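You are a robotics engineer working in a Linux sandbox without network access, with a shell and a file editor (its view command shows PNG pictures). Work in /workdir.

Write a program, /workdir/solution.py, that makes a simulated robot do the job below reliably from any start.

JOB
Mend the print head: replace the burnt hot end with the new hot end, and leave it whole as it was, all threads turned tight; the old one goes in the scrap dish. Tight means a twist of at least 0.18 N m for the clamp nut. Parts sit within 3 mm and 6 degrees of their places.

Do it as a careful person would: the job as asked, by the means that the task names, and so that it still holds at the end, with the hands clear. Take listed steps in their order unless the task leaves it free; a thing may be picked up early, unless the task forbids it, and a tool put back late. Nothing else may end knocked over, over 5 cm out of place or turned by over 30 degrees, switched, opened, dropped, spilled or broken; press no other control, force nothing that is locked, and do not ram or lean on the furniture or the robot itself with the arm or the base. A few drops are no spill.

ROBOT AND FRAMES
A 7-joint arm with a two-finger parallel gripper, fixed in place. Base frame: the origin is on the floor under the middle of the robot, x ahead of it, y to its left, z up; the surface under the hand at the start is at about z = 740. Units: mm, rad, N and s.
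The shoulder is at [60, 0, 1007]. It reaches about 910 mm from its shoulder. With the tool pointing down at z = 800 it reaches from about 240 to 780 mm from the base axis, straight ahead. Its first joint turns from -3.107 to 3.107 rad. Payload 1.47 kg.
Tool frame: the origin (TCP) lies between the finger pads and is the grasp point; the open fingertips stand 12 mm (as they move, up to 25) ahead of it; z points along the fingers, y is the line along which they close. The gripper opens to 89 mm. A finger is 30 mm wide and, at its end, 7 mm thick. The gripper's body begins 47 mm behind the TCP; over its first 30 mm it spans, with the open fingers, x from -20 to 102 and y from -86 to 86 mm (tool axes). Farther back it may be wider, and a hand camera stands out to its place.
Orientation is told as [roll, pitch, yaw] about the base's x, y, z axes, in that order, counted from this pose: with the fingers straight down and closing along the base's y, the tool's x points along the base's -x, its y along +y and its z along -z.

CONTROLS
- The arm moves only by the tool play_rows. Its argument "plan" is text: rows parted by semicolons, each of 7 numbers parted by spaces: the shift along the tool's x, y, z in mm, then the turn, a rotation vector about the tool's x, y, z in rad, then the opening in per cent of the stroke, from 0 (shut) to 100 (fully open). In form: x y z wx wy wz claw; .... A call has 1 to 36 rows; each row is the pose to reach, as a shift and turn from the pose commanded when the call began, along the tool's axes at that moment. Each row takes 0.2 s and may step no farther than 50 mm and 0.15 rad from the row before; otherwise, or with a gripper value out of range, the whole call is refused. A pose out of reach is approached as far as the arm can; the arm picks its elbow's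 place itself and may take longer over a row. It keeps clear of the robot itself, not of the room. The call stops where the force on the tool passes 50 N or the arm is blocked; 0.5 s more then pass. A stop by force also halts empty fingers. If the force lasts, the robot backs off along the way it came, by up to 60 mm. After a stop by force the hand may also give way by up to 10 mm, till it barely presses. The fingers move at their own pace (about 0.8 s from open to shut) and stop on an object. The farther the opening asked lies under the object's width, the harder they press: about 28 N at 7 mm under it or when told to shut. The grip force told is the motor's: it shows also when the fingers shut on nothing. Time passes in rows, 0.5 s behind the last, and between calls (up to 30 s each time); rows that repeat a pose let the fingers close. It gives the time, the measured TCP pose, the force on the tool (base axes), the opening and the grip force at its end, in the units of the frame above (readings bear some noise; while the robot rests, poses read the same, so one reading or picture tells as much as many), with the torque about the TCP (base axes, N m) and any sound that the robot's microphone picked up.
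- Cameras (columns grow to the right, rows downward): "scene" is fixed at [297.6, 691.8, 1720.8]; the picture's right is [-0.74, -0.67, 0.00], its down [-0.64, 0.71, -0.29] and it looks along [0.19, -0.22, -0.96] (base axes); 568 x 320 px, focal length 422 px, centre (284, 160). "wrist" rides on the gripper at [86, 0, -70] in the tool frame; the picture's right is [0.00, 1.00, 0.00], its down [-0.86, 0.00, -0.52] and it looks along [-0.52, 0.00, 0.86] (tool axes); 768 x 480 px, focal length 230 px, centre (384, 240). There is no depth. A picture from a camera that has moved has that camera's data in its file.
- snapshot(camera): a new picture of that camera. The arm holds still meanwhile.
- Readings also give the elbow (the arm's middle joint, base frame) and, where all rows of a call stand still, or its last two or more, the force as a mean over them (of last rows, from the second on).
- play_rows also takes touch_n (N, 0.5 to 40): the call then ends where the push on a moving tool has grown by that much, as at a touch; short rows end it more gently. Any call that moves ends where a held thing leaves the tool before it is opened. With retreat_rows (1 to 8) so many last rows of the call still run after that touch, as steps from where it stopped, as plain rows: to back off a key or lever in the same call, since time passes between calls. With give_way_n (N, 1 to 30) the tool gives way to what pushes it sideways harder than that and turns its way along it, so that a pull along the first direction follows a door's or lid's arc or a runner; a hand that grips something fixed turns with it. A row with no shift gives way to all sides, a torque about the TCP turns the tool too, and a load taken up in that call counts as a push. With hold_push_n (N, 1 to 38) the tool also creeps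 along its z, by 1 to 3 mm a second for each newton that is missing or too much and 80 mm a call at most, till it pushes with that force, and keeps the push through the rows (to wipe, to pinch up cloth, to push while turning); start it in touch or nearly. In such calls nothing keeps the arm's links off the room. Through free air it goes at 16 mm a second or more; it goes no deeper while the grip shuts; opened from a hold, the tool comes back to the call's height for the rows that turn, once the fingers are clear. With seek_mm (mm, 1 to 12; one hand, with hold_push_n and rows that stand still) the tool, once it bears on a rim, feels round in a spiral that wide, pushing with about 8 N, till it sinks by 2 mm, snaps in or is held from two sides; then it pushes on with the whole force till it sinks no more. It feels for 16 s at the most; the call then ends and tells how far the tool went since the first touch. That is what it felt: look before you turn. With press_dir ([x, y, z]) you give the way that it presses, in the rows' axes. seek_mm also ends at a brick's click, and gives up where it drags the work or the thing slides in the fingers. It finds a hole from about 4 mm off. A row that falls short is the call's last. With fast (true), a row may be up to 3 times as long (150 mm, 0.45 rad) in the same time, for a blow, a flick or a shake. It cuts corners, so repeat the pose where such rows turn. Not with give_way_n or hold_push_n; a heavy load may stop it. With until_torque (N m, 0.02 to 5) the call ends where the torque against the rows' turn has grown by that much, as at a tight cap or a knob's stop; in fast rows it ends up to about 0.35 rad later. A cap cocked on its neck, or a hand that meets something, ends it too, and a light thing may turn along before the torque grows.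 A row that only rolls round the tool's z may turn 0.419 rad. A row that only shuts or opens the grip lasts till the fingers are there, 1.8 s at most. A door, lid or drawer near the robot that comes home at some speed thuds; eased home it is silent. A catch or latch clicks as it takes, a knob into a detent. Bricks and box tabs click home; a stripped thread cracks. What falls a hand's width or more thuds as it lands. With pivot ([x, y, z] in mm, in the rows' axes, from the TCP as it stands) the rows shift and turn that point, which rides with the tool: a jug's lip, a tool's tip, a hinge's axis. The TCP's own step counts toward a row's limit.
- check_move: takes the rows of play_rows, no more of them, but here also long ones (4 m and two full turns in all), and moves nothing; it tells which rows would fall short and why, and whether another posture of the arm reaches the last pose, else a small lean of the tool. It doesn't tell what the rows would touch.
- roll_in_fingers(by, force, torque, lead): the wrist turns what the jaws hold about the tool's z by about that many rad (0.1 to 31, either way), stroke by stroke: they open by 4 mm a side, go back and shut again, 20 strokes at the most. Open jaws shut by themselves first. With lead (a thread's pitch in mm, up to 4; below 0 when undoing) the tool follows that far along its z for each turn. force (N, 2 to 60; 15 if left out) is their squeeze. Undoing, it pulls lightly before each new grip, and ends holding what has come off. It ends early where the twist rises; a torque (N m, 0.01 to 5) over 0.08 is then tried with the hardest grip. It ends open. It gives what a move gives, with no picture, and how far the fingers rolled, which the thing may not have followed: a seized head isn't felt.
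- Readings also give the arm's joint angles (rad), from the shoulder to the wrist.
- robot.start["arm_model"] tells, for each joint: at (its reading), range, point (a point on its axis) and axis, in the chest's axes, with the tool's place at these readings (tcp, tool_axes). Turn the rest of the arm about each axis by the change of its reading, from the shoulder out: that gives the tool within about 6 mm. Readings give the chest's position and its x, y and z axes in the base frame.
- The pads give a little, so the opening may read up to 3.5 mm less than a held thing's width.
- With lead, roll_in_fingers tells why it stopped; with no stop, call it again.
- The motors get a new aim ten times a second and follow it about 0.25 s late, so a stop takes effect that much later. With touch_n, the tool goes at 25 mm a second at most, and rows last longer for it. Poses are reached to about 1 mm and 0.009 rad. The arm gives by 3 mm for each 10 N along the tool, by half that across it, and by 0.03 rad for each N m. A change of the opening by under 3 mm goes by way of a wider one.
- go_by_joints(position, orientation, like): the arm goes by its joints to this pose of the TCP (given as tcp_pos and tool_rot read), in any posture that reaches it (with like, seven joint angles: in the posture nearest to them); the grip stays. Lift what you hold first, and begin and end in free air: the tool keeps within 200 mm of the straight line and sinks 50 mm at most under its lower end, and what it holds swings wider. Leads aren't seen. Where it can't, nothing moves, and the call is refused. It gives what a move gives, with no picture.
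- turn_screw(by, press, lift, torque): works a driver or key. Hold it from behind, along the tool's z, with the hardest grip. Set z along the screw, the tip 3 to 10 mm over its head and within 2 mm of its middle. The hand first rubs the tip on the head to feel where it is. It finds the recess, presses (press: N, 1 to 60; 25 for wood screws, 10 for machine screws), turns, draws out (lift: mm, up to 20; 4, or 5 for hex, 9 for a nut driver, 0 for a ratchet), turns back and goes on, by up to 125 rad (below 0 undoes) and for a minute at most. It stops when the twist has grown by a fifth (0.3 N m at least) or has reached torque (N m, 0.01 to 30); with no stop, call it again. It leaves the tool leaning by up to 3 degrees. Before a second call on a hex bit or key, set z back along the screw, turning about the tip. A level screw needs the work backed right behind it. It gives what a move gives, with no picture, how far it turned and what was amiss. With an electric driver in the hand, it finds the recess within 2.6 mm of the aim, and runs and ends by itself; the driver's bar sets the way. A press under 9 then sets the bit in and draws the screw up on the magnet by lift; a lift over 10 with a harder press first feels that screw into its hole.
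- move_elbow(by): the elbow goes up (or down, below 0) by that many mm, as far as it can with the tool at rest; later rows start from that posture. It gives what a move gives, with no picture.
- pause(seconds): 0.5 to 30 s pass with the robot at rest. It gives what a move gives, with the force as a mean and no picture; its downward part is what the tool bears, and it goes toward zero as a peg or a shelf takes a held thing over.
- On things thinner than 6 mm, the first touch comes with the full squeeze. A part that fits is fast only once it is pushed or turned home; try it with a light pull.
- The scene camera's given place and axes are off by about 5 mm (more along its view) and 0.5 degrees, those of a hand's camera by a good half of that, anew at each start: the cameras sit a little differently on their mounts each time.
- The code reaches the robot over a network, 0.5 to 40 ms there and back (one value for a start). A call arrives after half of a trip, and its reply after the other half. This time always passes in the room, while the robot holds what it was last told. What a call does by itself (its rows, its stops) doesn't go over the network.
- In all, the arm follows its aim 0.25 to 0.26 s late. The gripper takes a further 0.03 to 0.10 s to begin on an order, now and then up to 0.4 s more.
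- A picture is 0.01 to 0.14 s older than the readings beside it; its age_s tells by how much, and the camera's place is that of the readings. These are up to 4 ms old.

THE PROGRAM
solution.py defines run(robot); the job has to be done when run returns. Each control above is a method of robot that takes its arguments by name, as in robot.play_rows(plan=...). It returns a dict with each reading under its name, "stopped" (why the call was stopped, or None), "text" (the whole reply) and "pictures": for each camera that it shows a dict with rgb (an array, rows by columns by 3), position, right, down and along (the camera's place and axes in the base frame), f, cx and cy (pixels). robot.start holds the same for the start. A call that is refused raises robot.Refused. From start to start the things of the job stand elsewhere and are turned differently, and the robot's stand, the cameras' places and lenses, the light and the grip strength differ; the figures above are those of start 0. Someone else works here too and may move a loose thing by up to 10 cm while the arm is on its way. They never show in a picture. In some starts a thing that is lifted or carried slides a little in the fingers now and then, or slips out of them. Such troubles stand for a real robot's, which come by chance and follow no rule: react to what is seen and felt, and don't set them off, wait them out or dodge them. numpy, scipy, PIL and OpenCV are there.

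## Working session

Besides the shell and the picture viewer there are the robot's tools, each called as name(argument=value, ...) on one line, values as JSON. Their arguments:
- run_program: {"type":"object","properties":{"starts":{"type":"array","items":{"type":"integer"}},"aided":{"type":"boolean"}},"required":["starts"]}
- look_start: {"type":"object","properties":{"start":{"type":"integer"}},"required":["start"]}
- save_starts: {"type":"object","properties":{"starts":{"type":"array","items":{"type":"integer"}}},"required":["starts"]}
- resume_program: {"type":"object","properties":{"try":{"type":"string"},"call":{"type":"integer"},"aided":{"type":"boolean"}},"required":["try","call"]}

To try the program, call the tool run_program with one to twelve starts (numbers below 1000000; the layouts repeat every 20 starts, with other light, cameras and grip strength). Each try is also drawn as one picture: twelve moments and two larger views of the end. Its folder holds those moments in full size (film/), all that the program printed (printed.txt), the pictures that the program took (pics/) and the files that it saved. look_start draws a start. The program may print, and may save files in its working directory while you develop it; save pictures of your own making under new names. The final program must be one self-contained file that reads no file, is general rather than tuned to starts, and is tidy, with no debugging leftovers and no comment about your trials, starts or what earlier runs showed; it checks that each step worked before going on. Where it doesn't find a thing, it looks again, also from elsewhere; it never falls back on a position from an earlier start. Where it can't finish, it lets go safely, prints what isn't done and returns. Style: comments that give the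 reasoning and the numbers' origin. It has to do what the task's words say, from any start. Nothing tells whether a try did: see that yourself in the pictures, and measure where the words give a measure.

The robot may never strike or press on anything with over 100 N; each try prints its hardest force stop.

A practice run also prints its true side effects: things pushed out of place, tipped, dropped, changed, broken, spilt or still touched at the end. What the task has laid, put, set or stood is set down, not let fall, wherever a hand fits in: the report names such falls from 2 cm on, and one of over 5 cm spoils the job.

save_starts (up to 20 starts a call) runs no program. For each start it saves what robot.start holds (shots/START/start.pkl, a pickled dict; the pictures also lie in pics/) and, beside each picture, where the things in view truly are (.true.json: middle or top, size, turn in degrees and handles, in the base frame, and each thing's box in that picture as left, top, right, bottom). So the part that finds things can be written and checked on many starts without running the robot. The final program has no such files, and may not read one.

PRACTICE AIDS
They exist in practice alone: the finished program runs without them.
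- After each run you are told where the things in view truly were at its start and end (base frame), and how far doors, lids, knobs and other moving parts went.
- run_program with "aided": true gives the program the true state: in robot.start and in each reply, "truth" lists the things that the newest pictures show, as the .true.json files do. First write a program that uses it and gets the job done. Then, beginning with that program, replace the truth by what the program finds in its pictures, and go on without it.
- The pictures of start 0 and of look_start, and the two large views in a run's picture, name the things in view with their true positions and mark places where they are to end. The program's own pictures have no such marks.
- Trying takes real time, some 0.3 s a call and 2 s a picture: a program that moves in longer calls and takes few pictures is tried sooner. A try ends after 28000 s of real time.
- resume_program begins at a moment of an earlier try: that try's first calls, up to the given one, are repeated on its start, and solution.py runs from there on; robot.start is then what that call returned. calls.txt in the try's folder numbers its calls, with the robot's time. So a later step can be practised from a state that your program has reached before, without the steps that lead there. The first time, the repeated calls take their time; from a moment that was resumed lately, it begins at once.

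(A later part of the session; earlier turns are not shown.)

```bash
cd /workdir; cat src/e_hand.py; cat dev/build.sh; cat dev/y4.py; cat dev/ed.py; ls runs/039_start53109 runs/039_start53109/pics
```

```text
# ---------------------------------------------------------------------- motion

FULL_OPEN = 88.9  # the gripper's opening at 100 per cent
GIVE = np.array([0.15, 0.15, 0.3])  # mm that the arm gives for each newton
WRIST_SWING = 2.8  # the last joint ends at 3.05 either way
MOST_LEAN = 1.24  # beyond that the wrist meets the table before the fingers do


class Stuck(Exception):
    """The job can't go on."""


class Mishap(Exception):
    """A step went wrong, but may be begun again once its part and the `lost` things are found."""

    def __init__(self, text, *lost):
        super().__init__(text)
        self.lost = lost


def tool_pose(position, yaw):
    """The tool with its fingers straight down."""
    return frame(position, flat(yaw=yaw)[:3, :3] @ TOOL_DOWN)


def yaw_and_lean(pose):
    """A tool's attitude as a yaw and, after that, a rotation vector about a level axis."""
    turn = Rotation.from_matrix(pose[:3, :3] @ TOOL_DOWN)
    yaw = wrap(2 * math.atan2(*turn.as_quat()[2:]))
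    return yaw, (Rotation.from_euler('z', -yaw) * turn).as_rotvec()


class Hand:
    """Moves the tool to poses in the base frame.

    Rows count from the commanded pose, which is never told. It is kept here as
    `aim`, since each reading scatters round it by about half a millimetre.
    """

    def __init__(self, robot):
        self.robot = robot
        self.mount = np.eye(4)
        self.heard, self.jammed = '', False
        self.resync(robot.start)
        self.asked = self.opening
        arm = robot.start['arm_model']
        shoulder, elbow, wrist = np.array(arm['point'], float)[[1, 3, 5]]
        self.shoulder = robot.start['chest position'] + shoulder @ np.array(robot.start['chest axes'])
        self.arm_length = np.linalg.norm(elbow - shoulder) + np.linalg.norm(wrist - elbow)
        to_tcp = np.array(arm['tool_axes']) @ (arm['tcp'] - wrist)
        self.wrist_aside, self.wrist_behind = math.hypot(*to_tcp[:2]), to_tcp[2]

    def azimuth(self, pose):
        return math.atan2(pose[1, 3] - self.shoulder[1], pose[0, 3] - self.shoulder[0])

    def wrist_angle(self, pose):
        """The last joint's angle at this tool pose, with the elbow up."""
        return wrap(self.azimuth(pose) - yaw_and_lean(pose)[0] - math.pi)

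    def upright(self, position, wrist_angle):
        return tool_pose(position, self.azimuth(frame(position)) - math.pi - wrist_angle)

    def slack(self, pose, shifts=0.0):
        """How many mm short of full stretch the arm is at this tool pose, or at some shifts from it."""
        x, y, z = ((pose[:3, 3] + shifts - self.shoulder) @ pose[:3, :3]).T
        return self.arm_length - np.hypot(np.hypot(x, y) - self.wrist_aside, z - self.wrist_behind)

    def reaches(self, pose, shifts=0.0):
        """Whether the tool can work at this pose over the table, and rise from there.

        A steep lean goes sideways, or outwards on a stretched arm. Elsewhere the tool would pass
        the forearm's line, where the wrist flips and its housing comes down on the table.
        """
        lean = math.acos(np.clip(-pose[2, 2], -1, 1))
        out, side = pose[:2, 2] @ flat(yaw=self.azimuth(pose))[:2, :2]
        wrist = pose[:2, 3] - self.wrist_behind * pose[:2, 2]
        radius = np.linalg.norm(wrist - self.shoulder[:2])
        sound = ((lean < 0.6 or abs(side) > 1.3 * abs(out) or 0 < out < 0.78 and radius > 560)
                 and lean < MOST_LEAN and radius > 190 + 80 * lean
                 and abs(self.wrist_angle(pose)) + 0.7 * lean < WRIST_SWING)  # a lean adds to that turn
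        return sound & (np.minimum(self.slack(pose, shifts), self.slack(pose, shifts + 40 * UP)) > 8)

    def pulled_in(self, pose):
        """The pose, brought towards the robot as far as the arm needs."""
        azimuth = self.azimuth(pose)
        for _ in range(300):
            if self.slack(pose) > 6:
                break
            pose = flat(-2 * math.cos(azimuth), -2 * math.sin(azimuth)) @ pose
        return pose

    def read(self, reply):
        self.reply = reply
        self.pose = frame(reply['tcp_pos'],
                          Rotation.from_euler('xyz', reply['tool_rot']).as_matrix() @ TOOL_DOWN)
        self.opening = reply['opening']
        self.force = np.array(reply.get('mean force', reply['contact_force']), float)
        self.wrist = reply['joint angles'][-1]
        self.heard += str(reply.get('heard', ''))
        return reply

    def resync(self, reply):
        """After a call that steers by itself: the aim is the reading plus what the arm gives under load."""
        self.read(reply)
        self.aim, self.doubt = self.pose.copy(), 1.0
        if np.linalg.norm(self.force) > 2:
            self.aim[:3, 3] -= self.force * GIVE
        return reply

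    def play(self, poses, opening=None, **options):
        """One play_rows call through these poses, with one opening for all or one for each."""
        openings = np.broadcast_to(self.asked if opening is None else opening, len(poses))
        self.asked = float(openings[-1])
        rows, last = [], np.zeros(3)
        for pose, width in zip(poses, openings):
            step = inverse(self.aim) @ pose
            turn = Rotation.from_matrix(step[:3, :3]).as_rotvec()
            if np.linalg.norm(turn - last) > math.pi:  # count on past half a turn
                turn *= 1 - 2 * math.pi / np.linalg.norm(turn)
            last = turn
            rows.append([*step[:3, 3], *turn, min(100.0, 100 * width / FULL_OPEN)])
        reply = self.robot.play_rows(
            plan='; '.join(' '.join(f'{v:.4f}' for v in row) for row in rows), **options)
        self.read(reply)
        if 'out of reach' in reply['text']:  # the rows after that one were not played
            self.jammed = 'at its end' in reply['text']
            self.resync(reply)
            raise Mishap('the arm fell short of a pose')
        if 'hold_push_n' in options:
            return self.resync(reply)
        end, way = poses[-1].copy(), poses[-1][:3, 3] - self.aim[:3, 3]
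        if reply['stopped'] and 'touch_n' in options and way.any():
            # After a touch the aim lies on the rows' line, as far along as the tool got.
            end[:3, 3] += way * ((self.pose[:3, 3] - end[:3, 3]) @ way) / (way @ way)
        off = self.pose[:3, 3] - end[:3, 3]
        turn = Rotation.from_matrix(self.pose[:3, :3] @ end[:3, :3].T).as_rotvec()
        # Slow moves end within about 0.6 mm of their aim, long quick ones up to 5 mm off.
        quick = 'touch_n' not in options and np.linalg.norm(way) > 40
        if (np.linalg.norm(off - self.force * GIVE) > (10 if quick else 5) or np.linalg.norm(turn) > 0.04
                or reply['stopped'] and 'touch_n' not in options):
            return self.resync(reply)
        self.aim = end
        if np.linalg.norm(self.force) < 2 and np.linalg.norm(way) > 2 and not reply['stopped']:
            # A running mean of free arrivals. `doubt` is the aim's variance over a slow arrival's;
            # it grows with the way, since rows follow the tool's not quite known axes.
            self.doubt += 0.02 + (way @ way) / 250 ** 2
            gain = self.doubt / (self.doubt + (8 if quick else 1))
            self.doubt *= 1 - gain
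            self.aim[:3, 3] += gain * off
            self.aim[:3, :3] = Rotation.from_rotvec(0.3 * turn).as_matrix() @ self.aim[:3, :3]
        return reply

    def line(self, start, end, step):
        """Poses from start to end, at most step mm and 0.14 rad apart, turning the way the wrist allows."""
        (yaw, lean), (end_yaw, end_lean) = yaw_and_lean(start), yaw_and_lean(end)
        turn = wrap(end_yaw - yaw)
        wrist = (self.wrist + wrap(self.wrist_angle(start) - self.wrist)
                 + wrap(self.azimuth(end) - self.azimuth(start)) - turn)
        if abs(turn) > 0.1:
            turn += wrist - wrap(wrist)
        shift = end[:3, 3] - start[:3, 3]
        n = max(1, math.ceil(np.linalg.norm(shift) / step),
                math.ceil(math.hypot(turn, np.linalg.norm(end_lean - lean)) / 0.14))
        return [frame(start[:3, 3] + shift * s, flat(yaw=yaw + turn * s)[:3, :3]
                      @ Rotation.from_rotvec(lean + (end_lean - lean) * s).as_matrix() @ TOOL_DOWN)
                for s in np.arange(1, n + 1) / n]

    def route(self, start, end, step):
        """Like a line, but the tool travels upright and leans only on the spot: so the posture is kept."""
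        stops = [tool_pose(pose[:3, 3], yaw_and_lean(pose)[0])
                 for pose in (start, end) if tilt_of(pose) > 0.1]
        if gap(start, end) < 60 and turn_between(start, end) < 0.2:
            stops = []
        stops = [start, *stops, end]
        return [self.pulled_in(pose) for a, b in zip(stops, stops[1:]) for pose in self.line(a, b, step)]

    def follow(self, poses, opening=None, **options):
        """Play any number of poses, 20 to a call: that is less than half a turn."""
        openings = np.broadcast_to(self.asked if opening is None else opening, len(poses))
        for first in range(0, len(poses), 20):
            reply = self.play(poses[first:first + 20], openings[first:first + 20], **options)
            if reply['stopped']:
                break
        return reply

    def go(self, target, step=20.0, **options):
        # The arm trails its aim: after long steps it needs a row of rest to arrive.
        return self.follow(self.line(self.aim, target, step) + [target] * (step > 8), **options)

    def fly(self, target, level, opening=None):
        """Rise to the level, then cross to above the target; the fingers move only on the way across."""
        level = max(level, self.aim[2, 3], target[2, 3])
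        up, over = (self.pulled_in(raised(pose, level - pose[2, 3])) for pose in (self.aim, target))
        rise = self.line(self.aim, up, 25) if level > self.aim[2, 3] + 2 else []
        across = self.route(up, over, 40) + [over] * 2
        return self.follow(rise + across, [self.asked] * len(rise)
                           + [self.asked if opening is None else opening] * len(across))

    def flipped(self):
        """Whether the wrist has gone over to its other side, or a joint has run into its end."""
        forearm, bend = self.reply['joint angles'][4:6]
        return self.jammed or abs(wrap(forearm)) > 2.3 or bend < 0 and tilt_of(self.pose) > 0.9

    def contorted(self):
        """Whether the arm has left its upright plane, though the tool points down."""
        _, _, upper_arm, _, forearm, _, _ = self.reply['joint angles']
        return tilt_of(self.pose) < 0.05 and max(abs(wrap(upper_arm)), abs(wrap(forearm))) > 0.7

    def elbow_up(self, level):
        """Rise to the level and take the plain posture, in which wrist_angle and slack hold true."""
        azimuth = self.azimuth(self.pose)
        # 450 out, the swing of a move by joints stays well clear of the leaflets.
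        high = self.upright(apply(flat(*self.shoulder[:2], level, azimuth), [450, 0, 0]), -math.pi / 2)
        if self.pose[2, 3] < level - 50:
            with contextlib.suppress(Mishap):  # a jammed arm rises as far as it can
                self.go(self.pulled_in(raised(self.aim, level - 50 - self.pose[2, 3])), 30)
        self.jammed = False
        self.resync(self.robot.go_by_joints(
            position=high[:3, 3].tolist(), orientation=[0.0, 0.0, yaw_and_lean(high)[0]],
            like=[azimuth, 0.2, 0.0, 1.5, 0.0, 1.3, -math.pi / 2]))

    def grip(self, opening):
        return self.play([self.aim], opening)

    def look(self):
        picture = self.robot.snapshot(camera='wrist')['pictures']['wrist']
        return View(picture, self.mount, self.pose, self.opening)
#!/bin/sh
# build.sh [extra dev files]
cd /workdir && cat src/*.py dev/hooks.py "$@" > solution.py && python3 -m py_compile solution.py && (python3 -m pyflakes solution.py 2>/dev/null | head)
# forced slips: the fingers open for a moment, somewhere in the first seconds of a carry
_play=Hand.play
_S=dict(left=None,budget=0)
SLIP_SHARE=1.0
_lift=Job.lift
def _lf(s,part):
    _S['left']=None
    if _S['budget']>0 and random.random()<SLIP_SHARE: _S['left']=random.randint(*SLIP_ROWS.get(part.name if part.fitted else 'loose',(4,18)))
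    return _lift(s,part)
SLIP_ROWS={'cowl':(9,24),'clamp bar':(5,22),'loose':(4,22)}
Job.lift=_lf
_att=Job.attempt
def _a(s,*a):
    _S['budget']=1; return _att(s,*a)
Job.attempt=_a
def _p(s,poses,opening=None,**o):
    j=_J[0]
    if j and j.held and _S['left'] is not None and 'hold_push_n' not in o:
        if _S['left']<len(poses):
            i=_S['left']; _S['left']=None; _S['budget']-=1; asked=s.asked
            ps=list(poses[:i+2]); ps+=[ps[-1]]*(i+5-len(ps))
            ws=[asked]*i+[min(88,j.pinched+10)]*4+[asked]
            log('FORCED SLIP',j.held.name,'at',(inverse(j.stand.pose)@poses[i]@j.grasp)[:3,3],'row',i,'of',len(poses))
            r=_play(s,ps,ws); r['stopped']=r['stopped'] or 'forced'; return r
        _S['left']-=len(poses)
    return _play(s,poses,opening,**o)
Hand.play=_p
_print=print
def print(*a): (log if a[0].startswith('Trying') else _print)(*a)
def edit(path,*pairs):
    s=open(path).read()
    for p in pairs:
        if len(p)==2:
            assert s.count(p[0])>=1,(path,p[0]); s=s.replace(p[0],p[1])
        else:
            a=s.index(p[0]); b=s.index(p[1],a) if p[1] else len(s); s=s[:a]+p[2]+s[b:]
    open(path,'w').write(s)
runs/039_start53109:
calls.txt
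film
film.png
pics
printed.txt
solution.py

runs/039_start53109/pics:
000_scene.json
000_scene.png
000_wrist.json
000_wrist.png
003_scene.json
003_scene.png
005_wrist.json
005_wrist.png
009_wrist.json
009_wrist.png
013_wrist.json
013_wrist.png
017_wrist.json
017_wrist.png
021_wrist.json
021_wrist.png
022_scene.json
022_scene.png
024_wrist.json
024_wrist.png
028_wrist.json
028_wrist.png
032_wrist.json
032_wrist.png
036_wrist.json
036_wrist.png
040_wrist.json
040_wrist.png
042_wrist.json
042_wrist.png
045_wrist.json
045_wrist.png
049_wrist.json
049_wrist.png
050_scene.json
050_scene.png
052_wrist.json
052_wrist.png
056_wrist.json
056_wrist.png
060_wrist.json
060_wrist.png
064_wrist.json
064_wrist.png
066_wrist.json
066_wrist.png
067_scene.json
067_scene.png
071_wrist.json
071_wrist.png
075_wrist.json
075_wrist.png
077_wrist.json
077_wrist.png
078_scene.json
078_scene.png
082_wrist.json
082_wrist.png
085_wrist.json
085_wrist.png
090_wrist.json
090_wrist.png
094_wrist.json
094_wrist.png
097_wrist.json
097_wrist.png
098_scene.json
098_scene.png
100_wrist.json
100_wrist.png
104_wrist.json
104_wrist.png
108_wrist.json
108_wrist.png
111_wrist.json
111_wrist.png
114_wrist.json
114_wrist.png
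115_scene.json
115_scene.png
117_wrist.json
117_wrist.png
121_wrist.json
121_wrist.png
123_wrist.json
123_wrist.png
124_scene.json
124_scene.png
127_wrist.json
127_wrist.png
131_wrist.json
131_wrist.png
133_wrist.json
133_wrist.png
```

```bash
cd /workdir; cat src/h_job.py
```

```text
# --------------------------------------------------------------------- the job

class Job(Planner):
    """The handling of the parts."""

    # -------------------------------------------------------------- picking up

    def hover(self, part):
        """Go to just above the part, wherever it has got to, and measure it from there."""
        confirmed = False
        for _ in range(5):
            grip = self.grip_for(part)
            view = self.look_from(self.backed(part, grip, 22), grip.opening)
            shift = self.remeasure(view, self.stand if part.fitted else part)
            if shift < math.inf and (not part.fitted or self.measure(view, part) is not None):
                if shift < 12:
                    return
            elif confirmed:  # a search has just found it here, so only this view is poor
                return
            else:
                before = self.place_of(part)
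                self.search(part)
                confirmed = gap(before, self.place_of(part)) < 4
        raise Stuck(f'the {part.name} is never where it was just seen')

    def take_hold(self, part):
        """Find the part and shut the fingers on it. True if that grip serves to fit it."""
        hand = self.hand
        self.hover(part)
        grip = self.grip_for(part)
        self.fly(self.backed(part, grip, 8), grip.opening)
        blocked = self.feel(grip.pose) and hand.pose[2, 3] > grip.pose[2, 3] + 3
        # 12 under its width gives the full squeeze, and the pads then read about 0.5 under it.
        if blocked or abs(hand.grip(grip.width - 12)['opening'] - grip.width + 0.5) > 3.5:
            hand.grip(grip.opening)
            raise Mishap(f'the fingers did not get round the {part.name}')
        if self.rests(part):  # the pads have squared it and drawn it to their middle
            middle, across = grip.square[:3, 3], hand.pose[:3, 1] * [1, 1, 0]
            part.pose = (frame(across * ((hand.pose[:3, 3] - middle) @ hand.pose[:3, 1]))
                         @ about(middle, turning(grip.square[:3, 1] * [1, 1, 0], across)) @ part.pose)
            self.remeasure(hand.look(), part)
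        self.grasp = inverse(hand.pose) @ self.place_of(part)
        self.pinched, self.down = hand.opening, grip.down
        return grip.final and gap(self.place_of(part), hand.pose) < 4

    def lift(self, part):
        """Take the part and draw it off whatever it sits on. True if the grip serves to fit it."""
        hand = self.hand
        try:
            final = self.take_hold(part)
        except Mishap:
            part.misses += 1
            raise
        free, way = self.rests(part), self.place_of(part)[:3, 2]
        if part.fitted and part in self.nuts:
            self.unscrew(part)
        self.held, part.fitted = part, False
        if not free:  # along its own axis, in case it hangs on a pin
            hand.go(frame((way if way[2] > 0.5 else UP) * (part.entry + 6)) @ hand.aim, 5)
            self.check_hold()
        return final

    def pick_up(self, part):
        """End with the part lifted, in a grip that serves to fit it."""
        for _ in range(8):
            if self.lift(part):
                return
            self.park(part, turn=0.5)
        raise Stuck(f'the {part.name} can not be brought into a good grip')

    # ------------------------------------------------------------ setting down

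    def carry_over(self, goal):
        self.fly(raised(goal @ inverse(self.grasp), CARRY))

    def set_down(self, goal):
        """Lower the held part onto the goal. Returns how much too early it touches; inf if it never does."""
        self.carry_over(goal)
        tool = goal @ inverse(self.grasp)
        if self.feel(raised(tool, 15)):  # a part that has swung in the fingers levels out under a firmer push
            touched = self.feel(raised(tool, -9), 2, 8)
        else:
            touched = self.feel(raised(tool, -9), 2, 3)
        return self.place_of(self.held)[2, 3] - goal[2, 3] if touched else math.inf

    def let_go(self, part):
        """Open round the part and rise till the fingertips are clear of it."""
        hand = self.hand
        hand.grip(min(FULL_OPEN, self.pinched + 14))
        self.held, part.misses = None, 0
        top = apply(self.place_of(part), part.model[0].corners)[:, 2].max()
        tips = apply(hand.aim, lattice([-15, 15], 0, finger_reach(self.pinched)))
        hand.go(raised(hand.aim, top + 20 - tips[:, 2].min()), 10)

    def park(self, part, turn=0.0):
        """Set the held part down on free table."""
        # It may have sunk 12 in the fingers. If it touches earlier still at two places, it hangs askew.
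        for allowed in (13, 13, 35, 35):
            part.pose = self.parking_place(part, turn)
            if self.set_down(part.pose) < allowed:
                self.let_go(part)
                return self.confirm(part)
            # It met something, or no table: strike that patch off the map.
            self.free &= self.distances(apply(part.pose, part.centre)) > part.room
        raise Stuck(f'the {part.name} can not be set down')

    def take_off(self, part):
        """Move a part from the head to the table, where it is to lie upright and with room all round."""
        for _ in range(8):
            if self.on_table(part) and not self.crowded(part):
                return
            self.lift(part)
            self.park(part)
        raise Stuck(f'the {part.name} does not come to lie upright')

    def dish_pose(self):
        """The held hot end's pose along the middle of the dish's floor, 4 over the table."""
        hand, options = self.hand, []
        for turn in (0, math.pi):
            # The hot end's middle lies 10 from its holes, towards the nozzle.
            goal = self.dish.pose @ flat(z=4, yaw=math.pi / 2 + turn) @ flat(y=10)
            tool = goal @ inverse(self.grasp)
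            if abs(hand.wrist_angle(tool)) < WRIST_SWING:
                # The camera stands out by 100: better over bare table than towards a leaflet.
                options.append((self.bare_share(tool @ flat(110), 0, 80), turn, goal))
        goal = max(options)[2]
        # A far dish is reached by leaning outwards about the hot end's far edge.
        pivot = flat(*goal[:3, 3], hand.azimuth(goal)) @ flat(-15)
        for lean in np.arange(0, 0.4, 0.02):
            leaning = pivot @ nudge([0, 0, 0, 0, -lean, 0]) @ inverse(pivot) @ goal
            if hand.slack(raised(leaning @ inverse(self.grasp), 40)) > 6:
                return leaning
        raise Stuck('the scrap dish is out of reach')

    def scrap(self, part):
        """Move the burnt hot end from the head into the dish."""
        dish = self.dish
        if self.in_dish(part):
            return
        self.pick_up(part)
        self.carry_over(self.dish_pose())
        if self.remeasure(self.hand.look(), dish) == math.inf:
            self.search(dish)
        if self.set_down(self.dish_pose()) > 13:
            raise Mishap('the burnt hot end does not go down into the dish', dish)
        part.pose = laid(self.place_of(part), TABLE_Z + 4)
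        self.let_go(part)
        self.check_scrap()

    def check_scrap(self):
        """See, from above the dish, that the burnt hot end lies in it."""
        if self.remeasure(self.hand.look(), self.dish) == math.inf:
            self.search(self.dish)
        self.confirm(self.burnt)
        if not self.in_dish(self.burnt):
            raise Mishap('the burnt hot end is not in the dish')

    # ----------------------------------------------------------------- fitting

    def seat_pose(self, part):
        """The tool's pose that puts the held part into its seat."""
        seat = self.stand.pose @ part.seat
        if part.period:
            return seat @ inverse(self.grasp)
        tool = self.hand.upright(seat[:3, 3], -math.pi / 2)
        return flat(*seat[:3, 3], yaw_of(tool @ self.grasp)) @ inverse(self.grasp)

    def height_over_seat(self, part):
        return self.place_of(part)[2, 3] - (self.stand.pose @ part.seat)[2, 3]

    def check_view(self, part):
        """Measure the stand afresh, and how far the part has sunk between the pads. True if it is seen."""
        view = self.hand.look()
        if self.remeasure(view, self.stand) > 12:
            raise Mishap('the stand is not where it was', self.stand)
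        expected, seen = self.place_of(part), self.measure(view, part, (0.1, 0.5, 10, 0, 0, 0.01))
        if seen is not None and abs(seen[2, 3] - expected[2, 3]) > 1.5:
            self.grasp = inverse(self.hand.pose) @ raised(expected, seen[2, 3] - expected[2, 3])
        return seen is not None

    def insert(self, part, depth):
        """Bring the held part down over its pins, to `depth` over its seat.

        The arm lands within about 0.6 mm and the pins catch within about 1 mm:
        so a miss is simply tried again, then a little aside, and by feeling round.
        """
        hand = self.hand
        self.fly(raised(self.seat_pose(part), part.entry + 6))
        for attempt in range(12):
            if not self.check_view(part) and attempt > 2:  # not just glare, then
                raise Mishap(f'the {part.name} has shifted in the fingers')
            aside = flat(yaw=2.4 * attempt)[:2, 0] * (attempt > 2)  # 1 mm, each time another way
            tool = flat(*aside) @ self.seat_pose(part)
            self.feel(raised(tool, part.entry + 3))
            self.feel(raised(tool, depth - 5), 1.5, 6)
            height = self.height_over_seat(part)
            if height > depth + 1.5 and part not in self.nuts:  # a nut could be slid off its stud
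                if height < part.entry - 1.5:  # on the pins, but binding
                    hand.play([hand.aim] * 8, hold_push_n=12, give_way_n=2)
                elif attempt % 4 == 3:
                    hand.play([hand.aim] * 3, hold_push_n=10, seek_mm=3)
                self.check_hold()
                height = self.height_over_seat(part)
            if -3 < height - depth < 1.5:
                return
            hand.go(raised(hand.aim, part.entry + 6 - height), 4)
            self.check_hold()
        raise Mishap(f'the {part.name} does not go onto its pins', self.stand)

    def press_home(self, part):
        """Press with 10 N, for which the arm gives 3 mm; the cowl harder, till it has snapped."""
        hand = self.hand
        for depth in (3, 5, 7):
            hand.play([raised(hand.aim, -depth)] * 3 + [hand.aim])
            if part is not self.cowl or 'snap' in hand.heard:
                return
        raise Mishap('the cowl does not snap on')

    def put_on(self, part):
        self.pick_up(part)
        self.hand.heard = ''
        if part in self.nuts:
            self.insert(part, THREAD)
            self.held, part.fitted = None, True
            self.screw_on(part)
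        else:
            self.insert(part, 0)
            self.press_home(part)
            part.fitted = True
        self.let_go(part)
        self.confirm(part)
        if not part.fitted:
            raise Mishap(f'the {part.name} does not sit in its place')

    # ----------------------------------------------------------------- threads

    def stroke(self, nut, level, way, press, regrip=True):
        """Turn the nut as far as the wrist goes (way 1: on, -1: off), bearing down `press` mm from the level.

        With regrip the fingers first open and go back. Returns the angle turned.
        """
        hand, poses, openings = self.hand, [], []
        start, loose = raised(hand.aim, level - hand.aim[2, 3]), nut.width + 8
        first, last = (-way * WRIST_SWING - hand.wrist) * regrip, way * WRIST_SWING - hand.wrist

        def add(angles, down, opening):
            poses.extend(start @ flat(z=down, yaw=angle) for angle in angles)
            openings.extend([opening] * len(angles))

        def between(a, b):  # a row that only rolls may turn 0.419
            return np.linspace(a, b, math.ceil(abs(b - a) / 0.41) + 1)[1:]

        if regrip:
            poses.append(hand.aim)
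            openings.append(loose)
            add([0, *between(0, first), first], 0, loose)
            add([first], 0, 0)
        add([first, *between(first, last)], press, 0)
        if hand.play(poses, openings)['stopped'] or abs(hand.opening - nut.width) > 4:
            hand.grip(loose)
            raise Mishap(f'the fingers lost the {nut.name} while turning it')
        return abs(last - first)

    def unscrew(self, nut):
        """Turn the nut in the fingers off its thread."""
        hand = self.hand
        level = hand.aim[2, 3]
        # Bearing down keeps the loose stand from turning along as the nut breaks free.
        turned = self.stroke(nut, level, -1, 2.5, regrip=False)
        while turned < 2 * math.pi * (nut.entry + 1):
            turned += self.stroke(nut, level, -1, 0)
            if turned > 2 * math.pi * (THREAD + 1.2):
                before = hand.aim.copy()
                if not self.feel(raised(before, 4), 1, 4) and hand.force[2] > -3:  # it follows a light pull
                    foot = level + 4 - nut.tip - finger_reach(nut.width)
                    self.grasp = inverse(hand.pose) @ flat(*hand.pose[:2, 3], foot)
                    return
                hand.go(before)
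        raise Stuck(f'the {nut.name} does not come off')

    def screw_on(self, nut):
        """Run the nut down in long strokes, bearing on it lightly, and then tighten it."""
        hand = self.hand
        hand.grip(nut.width + 8)
        hand.go(self.upright_grip(nut).pose, 5)
        level, turned, twists = hand.aim[2, 3], 0, []
        while turned + 2 * WRIST_SWING < 2 * math.pi * (THREAD - 0.3):
            turned += self.stroke(nut, level, 1, 1.4)
        hand.grip(nut.width + 8)
        for _ in range(8):
            hand.go(hand.upright([*self.place_of(nut)[:2, 3], level], -0.5))
            reply = hand.resync(self.robot.roll_in_fingers(by=31, force=15, lead=1, torque=TWIST))
            hand.asked, why = hand.opening, reply['stopped'] or ''
            if 'hold nothing' in why:
                hand.grip(nut.width + 8)
                raise Mishap(f'the {nut.name} is not on its stud')
            slip = re.search(r'about ([\d.]+) N m', why)  # a weak grip slips first, and tells at what twist
            twists.append(TWIST if 'torque asked for' in why else float(slip[1]) if slip else 0)
            if sum(twist > 0.7 * TWIST for twist in twists) == 2:  # twice, so that no jolt passes for it
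                return
        raise Stuck(f'the {nut.name} does not come tight')

    # ------------------------------------------------------------------- steps

    def attempt(self, step, *parts):
        """Do a step; after a mishap, free the hand, find what is lost and begin the step again."""
        lost = []
        for _ in range(12):
            try:
                if self.held:
                    self.park(self.held)
                while lost:
                    self.search(lost[0])
                    lost.pop(0)
                return step(*parts)
            except Mishap as mishap:
                print(f'Trying again: {mishap}.')
                lost = list(dict.fromkeys([*lost, *mishap.lost, *parts]))
        raise Stuck('the same step keeps going wrong')

    def steps(self):
        yield 'find the print head', self.survey
        for part in (self.cowl, self.fan, *self.nuts, self.bar):
            yield f'take off the {part.name}', self.take_off, part
        yield 'put the burnt hot end into the scrap dish', self.scrap, self.burnt
        for part in (self.new, self.bar, *self.nuts, self.fan, self.cowl):
            yield f'fit the {part.name}', self.put_on, part

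    def withdraw(self):
        """Leave with empty, open fingers well above the work."""
        hand = self.hand
        try:
            if self.held:
                self.park(self.held)
        except (Stuck, Mishap) as trouble:
            print(f'While setting down: {trouble}.')
        if self.held:  # at least lower it onto whatever is below
            hand.go(raised(hand.aim, TABLE_Z - 5 - self.place_of(self.held)[2, 3]), 4, touch_n=3)
        hand.grip(min(FULL_OPEN, hand.opening + 8))
        hand.fly(hand.aim, TABLE_Z + 200, FULL_OPEN)


def run(robot):
    job = Job(robot)
    steps = list(job.steps())
    try:
        while steps:
            job.attempt(*steps[0][1:])
            steps.pop(0)
        print('The new hot end is in, the head is whole and tight, and the burnt one is in the scrap dish.')
    except (Stuck, robot.Refused) as trouble:
        print(f'Stopped: {trouble}. Not done: {"; ".join(step[0] for step in steps)}.')
    job.withdraw()
```

```bash
cd /workdir; cat dev/mont.py | head -30; cat dev/hooks.py; cat src/b_models.py src/c_parts.py; python3 - <<'E'
import cv2,numpy as np
d='runs/039_start53109/pics/'
fs=['000_wrist','005_wrist','009_wrist','013_wrist','017_wrist','021_wrist']
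ims=[cv2.resize(cv2.imread(d+f+'.png'),(640,400)) for f in fs]
cv2.imwrite('/tmp/m.png',np.vstack([np.hstack(ims[:3]),np.hstack(ims[3:])]))
E
```

```text
import sys,cv2,numpy as np,glob
# mont.py run idxs(comma; index among wrist pics, or a:b) crop(x0,y0,x1,y1|-) scale ncol
run,idx,crop,sc,nc=sys.argv[1:6]; sc=float(sc); nc=int(nc)
d=glob.glob(f'/workdir/runs/{run}*')[0]
fs=sorted(glob.glob(d+'/pics/*_wrist.png'))
if ':' in idx:
    a,b=idx.split(':'); sel=list(range(len(fs)))[int(a or 0):int(b) if b else None]
else: sel=[int(i)%len(fs) for i in idx.split(',')]
ims=[]
for i in sel:
    m=cv2.imread(fs[i])
    if crop!='-':
        x0,y0,x1,y1=map(int,crop.split(',')); m=m[y0:y1,x0:x1]
    m=cv2.resize(m,None,fx=sc,fy=sc,interpolation=cv2.INTER_CUBIC if sc>1 else cv2.INTER_AREA)
    cv2.putText(m,f'{i}/{fs[i].split("/")[-1][:3]}',(4,16),0,0.55,(0,0,255),2); ims.append(m)
while len(ims)%nc: ims.append(ims[0]*0)
cv2.imwrite('/tmp/m.png',np.vstack([np.hstack(ims[i:i+nc]) for i in range(0,len(ims),nc)]))


# ---- development logging
import builtins, time as _time, traceback as _tb, pickle, random
_LOG=open('log.txt','w')
_T0=_time.time()
_J=[None]
def log(*a): builtins.print(f'[{_J[0].hand.reply["t"]:.0f}|{_time.time()-_T0:.0f}]' if _J[0] else '',*a,file=_LOG,flush=True)
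def print(*a): log('PRINT',*a); builtins.print(*a)
np.set_printoptions(precision=2,suppress=True,linewidth=200)
def desc(p): return 'None' if p is None else f'{p[:3,3]} y{math.degrees(yaw_of(p)):.1f} t{math.degrees(math.acos(np.clip(p[2,2],-1,1))):.1f}'
def extra(rep): return ' | '.join(l[:150] for l in rep['text'].split('\n') if not l.startswith(('t:','tcp_pos','tool_rot','contact_force','chest','elbow','joint','grasp','opening','mean','ft_'))).replace('the force on the tool changed by as much as was asked; the commanded pose now lies on the row\'s line, as far along as the tool got','touch')[:260]
_N=[0]; _TR=[[]]; _VIEWS=[]
class _Rob:
    def __init__(s,r): s.r=r; s.start=r.start; s.Refused=r.Refused
    def __getattr__(s,n):
        f=getattr(s.r,n)
        def g(**k):
            rep=f(**k); _N[0]+=1
            if n=='snapshot': _TR[0]=rep.get('truth',[])
            elif n!='check_move':
                e=extra(rep)
                if e or VERBOSE or 'hold_push_n' in k: log(f'   #{_N[0]} {n}',{a:b for a,b in k.items() if a not in('plan','like','position','orientation')},rep['tcp_pos'],'F',rep.get('mean force',rep['contact_force']),'o',rep['opening'],'q7',rep['joint angles'][6],e)
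            return rep
        return g
VERBOSE=False
_init=Job.__init__
def _i(s,r): _init(s,_Rob(r)); _J[0]=s; random.seed(int(1000*sum(r.start['tcp_pos']))+int(r.start['pictures']['wrist']['rgb'].sum()))
Job.__init__=_i
_look=Hand.look
def _l(s):
    v=_look(s); v.n=_N[0]; j=_J[0]; v.truth=_TR[0]
    cv2.imwrite(f'v{v.n:03d}.png',v.rgb[...,::-1].astype(np.uint8))
    _VIEWS.append(dict(n=v.n,told=v.told,f=v.f,centre=v.centre,tool=s.pose,opening=s.opening,mount=s.mount,truth=_TR[0],held=j.held and j.held.name,grasp=j.grasp,fitted=[t.name for t in j.things if t.fitted],ctx=list(_CTX),places={t.name:(j.place_of(t) if j.stand.pose is not None else None) for t in j.things})); pickle.dump(_VIEWS,open('views.pkl','wb'))
    return v
Hand.look=_l
_NAMES={'stand':'print head stand','cowl':'fan cowl','fan':'cooling fan','first nut':'clamp nut','second nut':'clamp nut'}
def truth_of(thing,near):
    c=[t for v in _VIEWS[-3:] for t in v['truth'] if t['name']==_NAMES.get(thing.name,thing.name) and 'centre' in t][::-1]
    c=[t for t in _TR[0] if t['name']==_NAMES.get(thing.name,thing.name) and 'centre' in t] or c
    if not c: return ''
    t=min(c,key=lambda t:np.linalg.norm(np.array(t['centre'][:2])-near[:2,3])); p=np.array(t['centre'],float)
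    if 'hot' in thing.name: y=math.radians(t['yaw']); p[:2]+=10*np.array([-math.sin(y),math.cos(y)])
    p-=near[:3,2]*{'stand':25.5,'cowl':21,'fan':5,'clamp bar':8,'scrap dish':14}.get(thing.name,7)
    return f'TRUE {p} y{t["yaw"]} t{t["tilt"]}'
_measure=Job.measure
def _m(s,view,thing,spread=ON_TABLE,**k):
    guess=s.place_of(thing); r=_measure(s,view,thing,spread,**k); o=s.others(thing)
    p=r if r is not None else fit([view],thing.model,guess,spread,others=o); a=agreement([view],thing.model,p,o)
    log(f'  pic{view.n} {thing.name}',desc(p),f'd{(inverse(guess)@p)[:3,3]} ag {a[0]:.2f}/{a[1]}','' if r is not None else 'REJECTED',truth_of(thing,p)); return r
Job.measure=_m
_CTX=[]
def _trace(name,after=None):
    f=getattr(Job,name)
    def g(s,*a,**k):
        names=[x.name for x in a if isinstance(x,Thing)]
        if not after or name=='look_round': log(f'#{_N[0]}',name,*names)
        _CTX.append((name,*names))
        try: r=f(s,*a,**k)
        finally: _CTX.pop()
        if after: log('  ->',name,*names,after(s,r,*a))
        return r
    setattr(Job,name,g)
for _n in('take_off','put_on','scrap','park','unscrew','screw_on','insert'): _trace(_n)
_trace('spot_stand',lambda s,r,*a:desc(r))
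_trace('study_head',lambda s,r,*a:f'{r} {desc(s.stand.pose)} mount {s.hand.mount[:3,3]} {1000*Rotation.from_matrix(s.hand.mount[:3,:3]).as_rotvec()}')
_trace('best_match',lambda s,r,v,t,*a:f'{desc(r)} {agreement(v,t.model,r,s.others(t)) if r is not None else ""} {truth_of(t,r if r is not None else s.place_of(t) if s.place_of(t) is not None else flat())}')
_trace('look_round',lambda s,r,t:f'{r} fitted {t.fitted} {desc(s.place_of(t))} stand {desc(s.stand.pose)}')
_trace('set_down',lambda s,r,g:f'{r<13} {r:.1f} lean {math.degrees(tilt_of(s.hand.pose)):.0f} q {np.round(s.hand.reply["joint angles"],1)}')
_trace('take_hold',lambda s,r,t:f'{r} tool {s.hand.pose[:3,3]} lean {math.degrees(tilt_of(s.hand.pose)):.0f} grasp {s.grasp[:3,3]} down {s.down} o {s.pinched} q {np.round(s.hand.reply["joint angles"],1)}')
_hos=Job.height_over_seat
def _h(s,part):
    e=inverse(s.stand.pose@part.seat)@s.place_of(part); log('   over seat',desc(e),'F',s.hand.force); return _hos(s,part)
Job.height_over_seat=_h
_run=run
def run(robot):
    try: _run(robot)
    except Exception: log(_tb.format_exc()); builtins.print(_tb.format_exc()[-600:])
    j=_J[0]
    if j.free is not None: cv2.imwrite('free.png',(j.free[::-1]*255).astype(np.uint8))
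    log('end')

# ---------------------------------------------------------------------- models

def share(weights):
    """A colour measure that is a share of the brightness, so that shade leaves it alone."""
    return lambda rgb: rgb @ np.array(weights, np.float32) / (rgb.sum(-1) + 30)


def lightness(rgb):
    return 0.25 * np.log(rgb.sum(-1) + 60)


# Each tone is higher on its paint than on the beige table and the grey metal.
TONES = {
    'teal': share([-1, 0.5, 0.5]),
    'purple': share([0, -1, 1]),
    'red': share([1, -1, 0]),
    'blue': share([-1, 0, 1]),
    'yellow': share([0.5, 0.5, -1]),
    'light': lightness,
    'white': lambda rgb: lightness(np.maximum(rgb, 90)),  # blind to shades of black
    'dark': lambda rgb: -lightness(rgb),
    'slot': lambda rgb: -lightness(rgb) - TONES['teal'](rgb),
    # Steel is bluer than the table, but less so than any paint.
    'steel': lambda rgb: (1.5 * TONES['blue'](rgb) + 0.5 * lightness(rgb)
                          - 3 * np.maximum(TONES['purple'](rgb) - 0.02, 0)
                          - 3 * np.maximum(TONES['teal'](rgb) - 0.04, 0)),
}


class Prism:
    """A convex outline (anticlockwise) drawn up from z0 to z1, with points along its edges.

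    A solid prism hides what is behind it and shows its silhouette. A mark (a
    hole, a label) shows only the rim of its near end. Polished metal is both:
    it is solid, but only its faces that look up stand out.
    """

    def __init__(self, outline, z0, z1, tone, mark=False, solid=None, step=2.0):
        self.outline, self.top, self.tone, self.mark = np.array(outline, float), z1, tone, mark
        self.solid = not mark if solid is None else solid
        a = np.c_[np.array(outline, float), np.zeros(len(outline))]
        side = np.roll(a, -1, 0) - a
        length = np.linalg.norm(side, axis=1)
        along = side / length[:, None]
        out = np.cross(along, UP)
        self.normals = np.vstack([out, UP, -UP])
        self.offsets = np.r_[(out * a).sum(1), z1, -z0]
        self.corners = np.vstack([a + z0 * UP, a + z1 * UP])

        def spread(span):
            # Long edges keep 1 mm from their ends, where corners are rounded.
            n = max(1, round(span / step))
            inset = 1.0 if span > 6 else 0.0
            return inset + (np.arange(n) + 0.5) / n * (span - 2 * inset)

        rows = []  # point, direction, and the normals of the two faces that meet there
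        for i in range(len(a)):
            for s in spread(length[i]):
                rows.append((a[i] + s * along[i] + z1 * UP, along[i], UP, out[i]))
                rows.append((a[i] + s * along[i] + z0 * UP, along[i], -UP, out[i]))
            if not mark:
                rows += [(a[i] + (z0 + s) * UP, UP, out[i - 1], out[i]) for s in spread(z1 - z0)]
        self.points, self.along, self.face_a, self.face_b = np.array(rows).transpose(1, 0, 2)

    def edges(self, eye, up):
        """Points, directions and outward directions of the edges seen from eye."""
        a, b = (((eye - self.points) * face).sum(1) > 0 for face in (self.face_a, self.face_b))
        if not self.mark:
            rim, out = a != b, self.face_a + self.face_b
        elif self.solid:
            a, b = a & (self.face_a @ up > 0.45), b & (self.face_b @ up > 0.45)
            rim, out = a != b, np.where(a[:, None], self.face_b, self.face_a)
        else:  # at a grazing angle a mark's two rims run together
            sight = eye - self.points
            rim, out = (sight * self.face_a).sum(1) > 0.45 * np.linalg.norm(sight, axis=1), self.face_b
        return self.points[rim], self.along[rim], out[rim]

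    def hides(self, points, eye, skin=0.4):
        """Which points have this prism, less a skin, between them and the eye."""
        depth = points @ self.normals.T - self.offsets + skin
        rate = (eye - points) @ self.normals.T
        cross = -depth / np.where(np.abs(rate) < 1e-9, 1e-9, rate)
        enter = np.where(rate < 0, cross, 0).max(1)
        leave = np.where(rate >= 0, cross, 1).min(1)
        return np.maximum(enter, 0) < np.minimum(leave, 1)


def oblong(x0, x1, y0, y1):
    return [(x0, y0), (x1, y0), (x1, y1), (x0, y1)]


def centred(length, width):
    return oblong(-length / 2, length / 2, -width / 2, width / 2)


def circle(radius, x=0.0, y=0.0, n=20):
    r = radius / math.cos(math.pi / n)  # the sides' middles lie on the circle
    return [(x + r * math.cos(2 * math.pi * k / n), y + r * math.sin(2 * math.pi * k / n))
            for k in range(n)]

# The things of the job, measured in close pictures. Each frame has its origin
# in the middle of the thing's foot; the first prism is the one that is gripped.
# Sizes are those of the visible edges, which rounded corners put a little inside.
STUD_X = 44.0
STAND = [
    Prism(oblong(-71.5, 71.5, -35.5, 45.5), 12, 17.5, 'dark', step=3),  # the carriage plate
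    Prism([(0, -57), (10.8, -40.2), (-10.8, -40.2)], 12, 12, 'yellow', mark=True),  # warning sign
    Prism(centred(168.5, 118.4), 0, 12, 'steel', mark=True, solid=True, step=5),  # base
    *[Prism(circle(7.9, x), 18, 31.5, 'light', mark=True, solid=True) for x in (-STUD_X, STUD_X)],  # posts
    *[Prism(circle(3, x, n=6), 32, 51, None) for x in (-STUD_X, STUD_X)],  # studs
    *[Prism(circle(2, x, n=4), 18, 27, None) for x in (-8, 8)]]  # the hot end's pins
COWL = [Prism(centred(126.5, 55.2), 0, 41.9, 'teal', step=3)]
BAR = [Prism(centred(115.6, 45.6), 0, 8, 'purple'),
       *[Prism(circle(1.6, x, y, n=4), 8, 16, None) for x in (-16, 16) for y in (-16, 16)]]  # the fan's pins
FAN = [Prism(centred(39.8, 39.8), 0, 10, 'dark'),
       Prism(circle(8.1), 10, 10, 'white', mark=True)]  # label
NUT = [Prism(circle(12.9, n=36), 4.8, 14, 'steel', mark=True, solid=True),  # wheel, bore, boss
       Prism(circle(3.3, n=14), 0, 14, 'dark', mark=True), Prism(circle(7.6, n=12), 0, 4.8, None)]
# Too faint to measure by, the grille and the boss's gleam still tell which way up their parts lie.
GRILLE = [Prism(oblong(-19, 19, y - 1.7, y + 1.7), 42, 42, 'slot', mark=True, step=5)
          for y in (-10.9, -3.6, 3.6, 10.9)]
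BOSS = [Prism(circle(7.6, n=20), 0, 4.8, 'steel', mark=True, solid=True)]


def hot_end(block_tone):
    """Heat sink, its two holes, heater block, and the tube that runs through it all."""
    return [Prism(centred(29.2, 33.6), 0, 14, 'red'),
            *[Prism(circle(2.3, x, n=10), 0, 14, 'dark', mark=True) for x in (-8, 8)],
            Prism(oblong(-10.4, 10.4, -42.3, -27.5), 2, 12.5, block_tone),
            Prism(oblong(-3, 3, -49.5, 29.5), 4, 10, None)]


NEW_HOT_END, BURNT_HOT_END = hot_end('blue'), hot_end('dark')
DISH = [Prism(centred(122, 82), 0, 28, 'red', solid=False, step=4),  # outline, floor, walls
        Prism(centred(118, 78), 0, 4, None),
        *[Prism(oblong(x - 1.5, x + 1.5, -39, 39), 0, 28, None) for x in (-58.5, 58.5)],
        *[Prism(oblong(-59, 59, y - 1.5, y + 1.5), 0, 28, None) for y in (-38.5, 38.5)]]
# How the stand looks from afar with the cowl on it, and with the clamp bar on top.
HEAD = [Prism(centred(126.5, 55.2), 18, 59.9, 'teal', step=3), *STAND[:3]]
OPEN_HEAD = [Prism(centred(115.6, 45.6), 32, 40, 'purple', step=3), *STAND[:3]]
```

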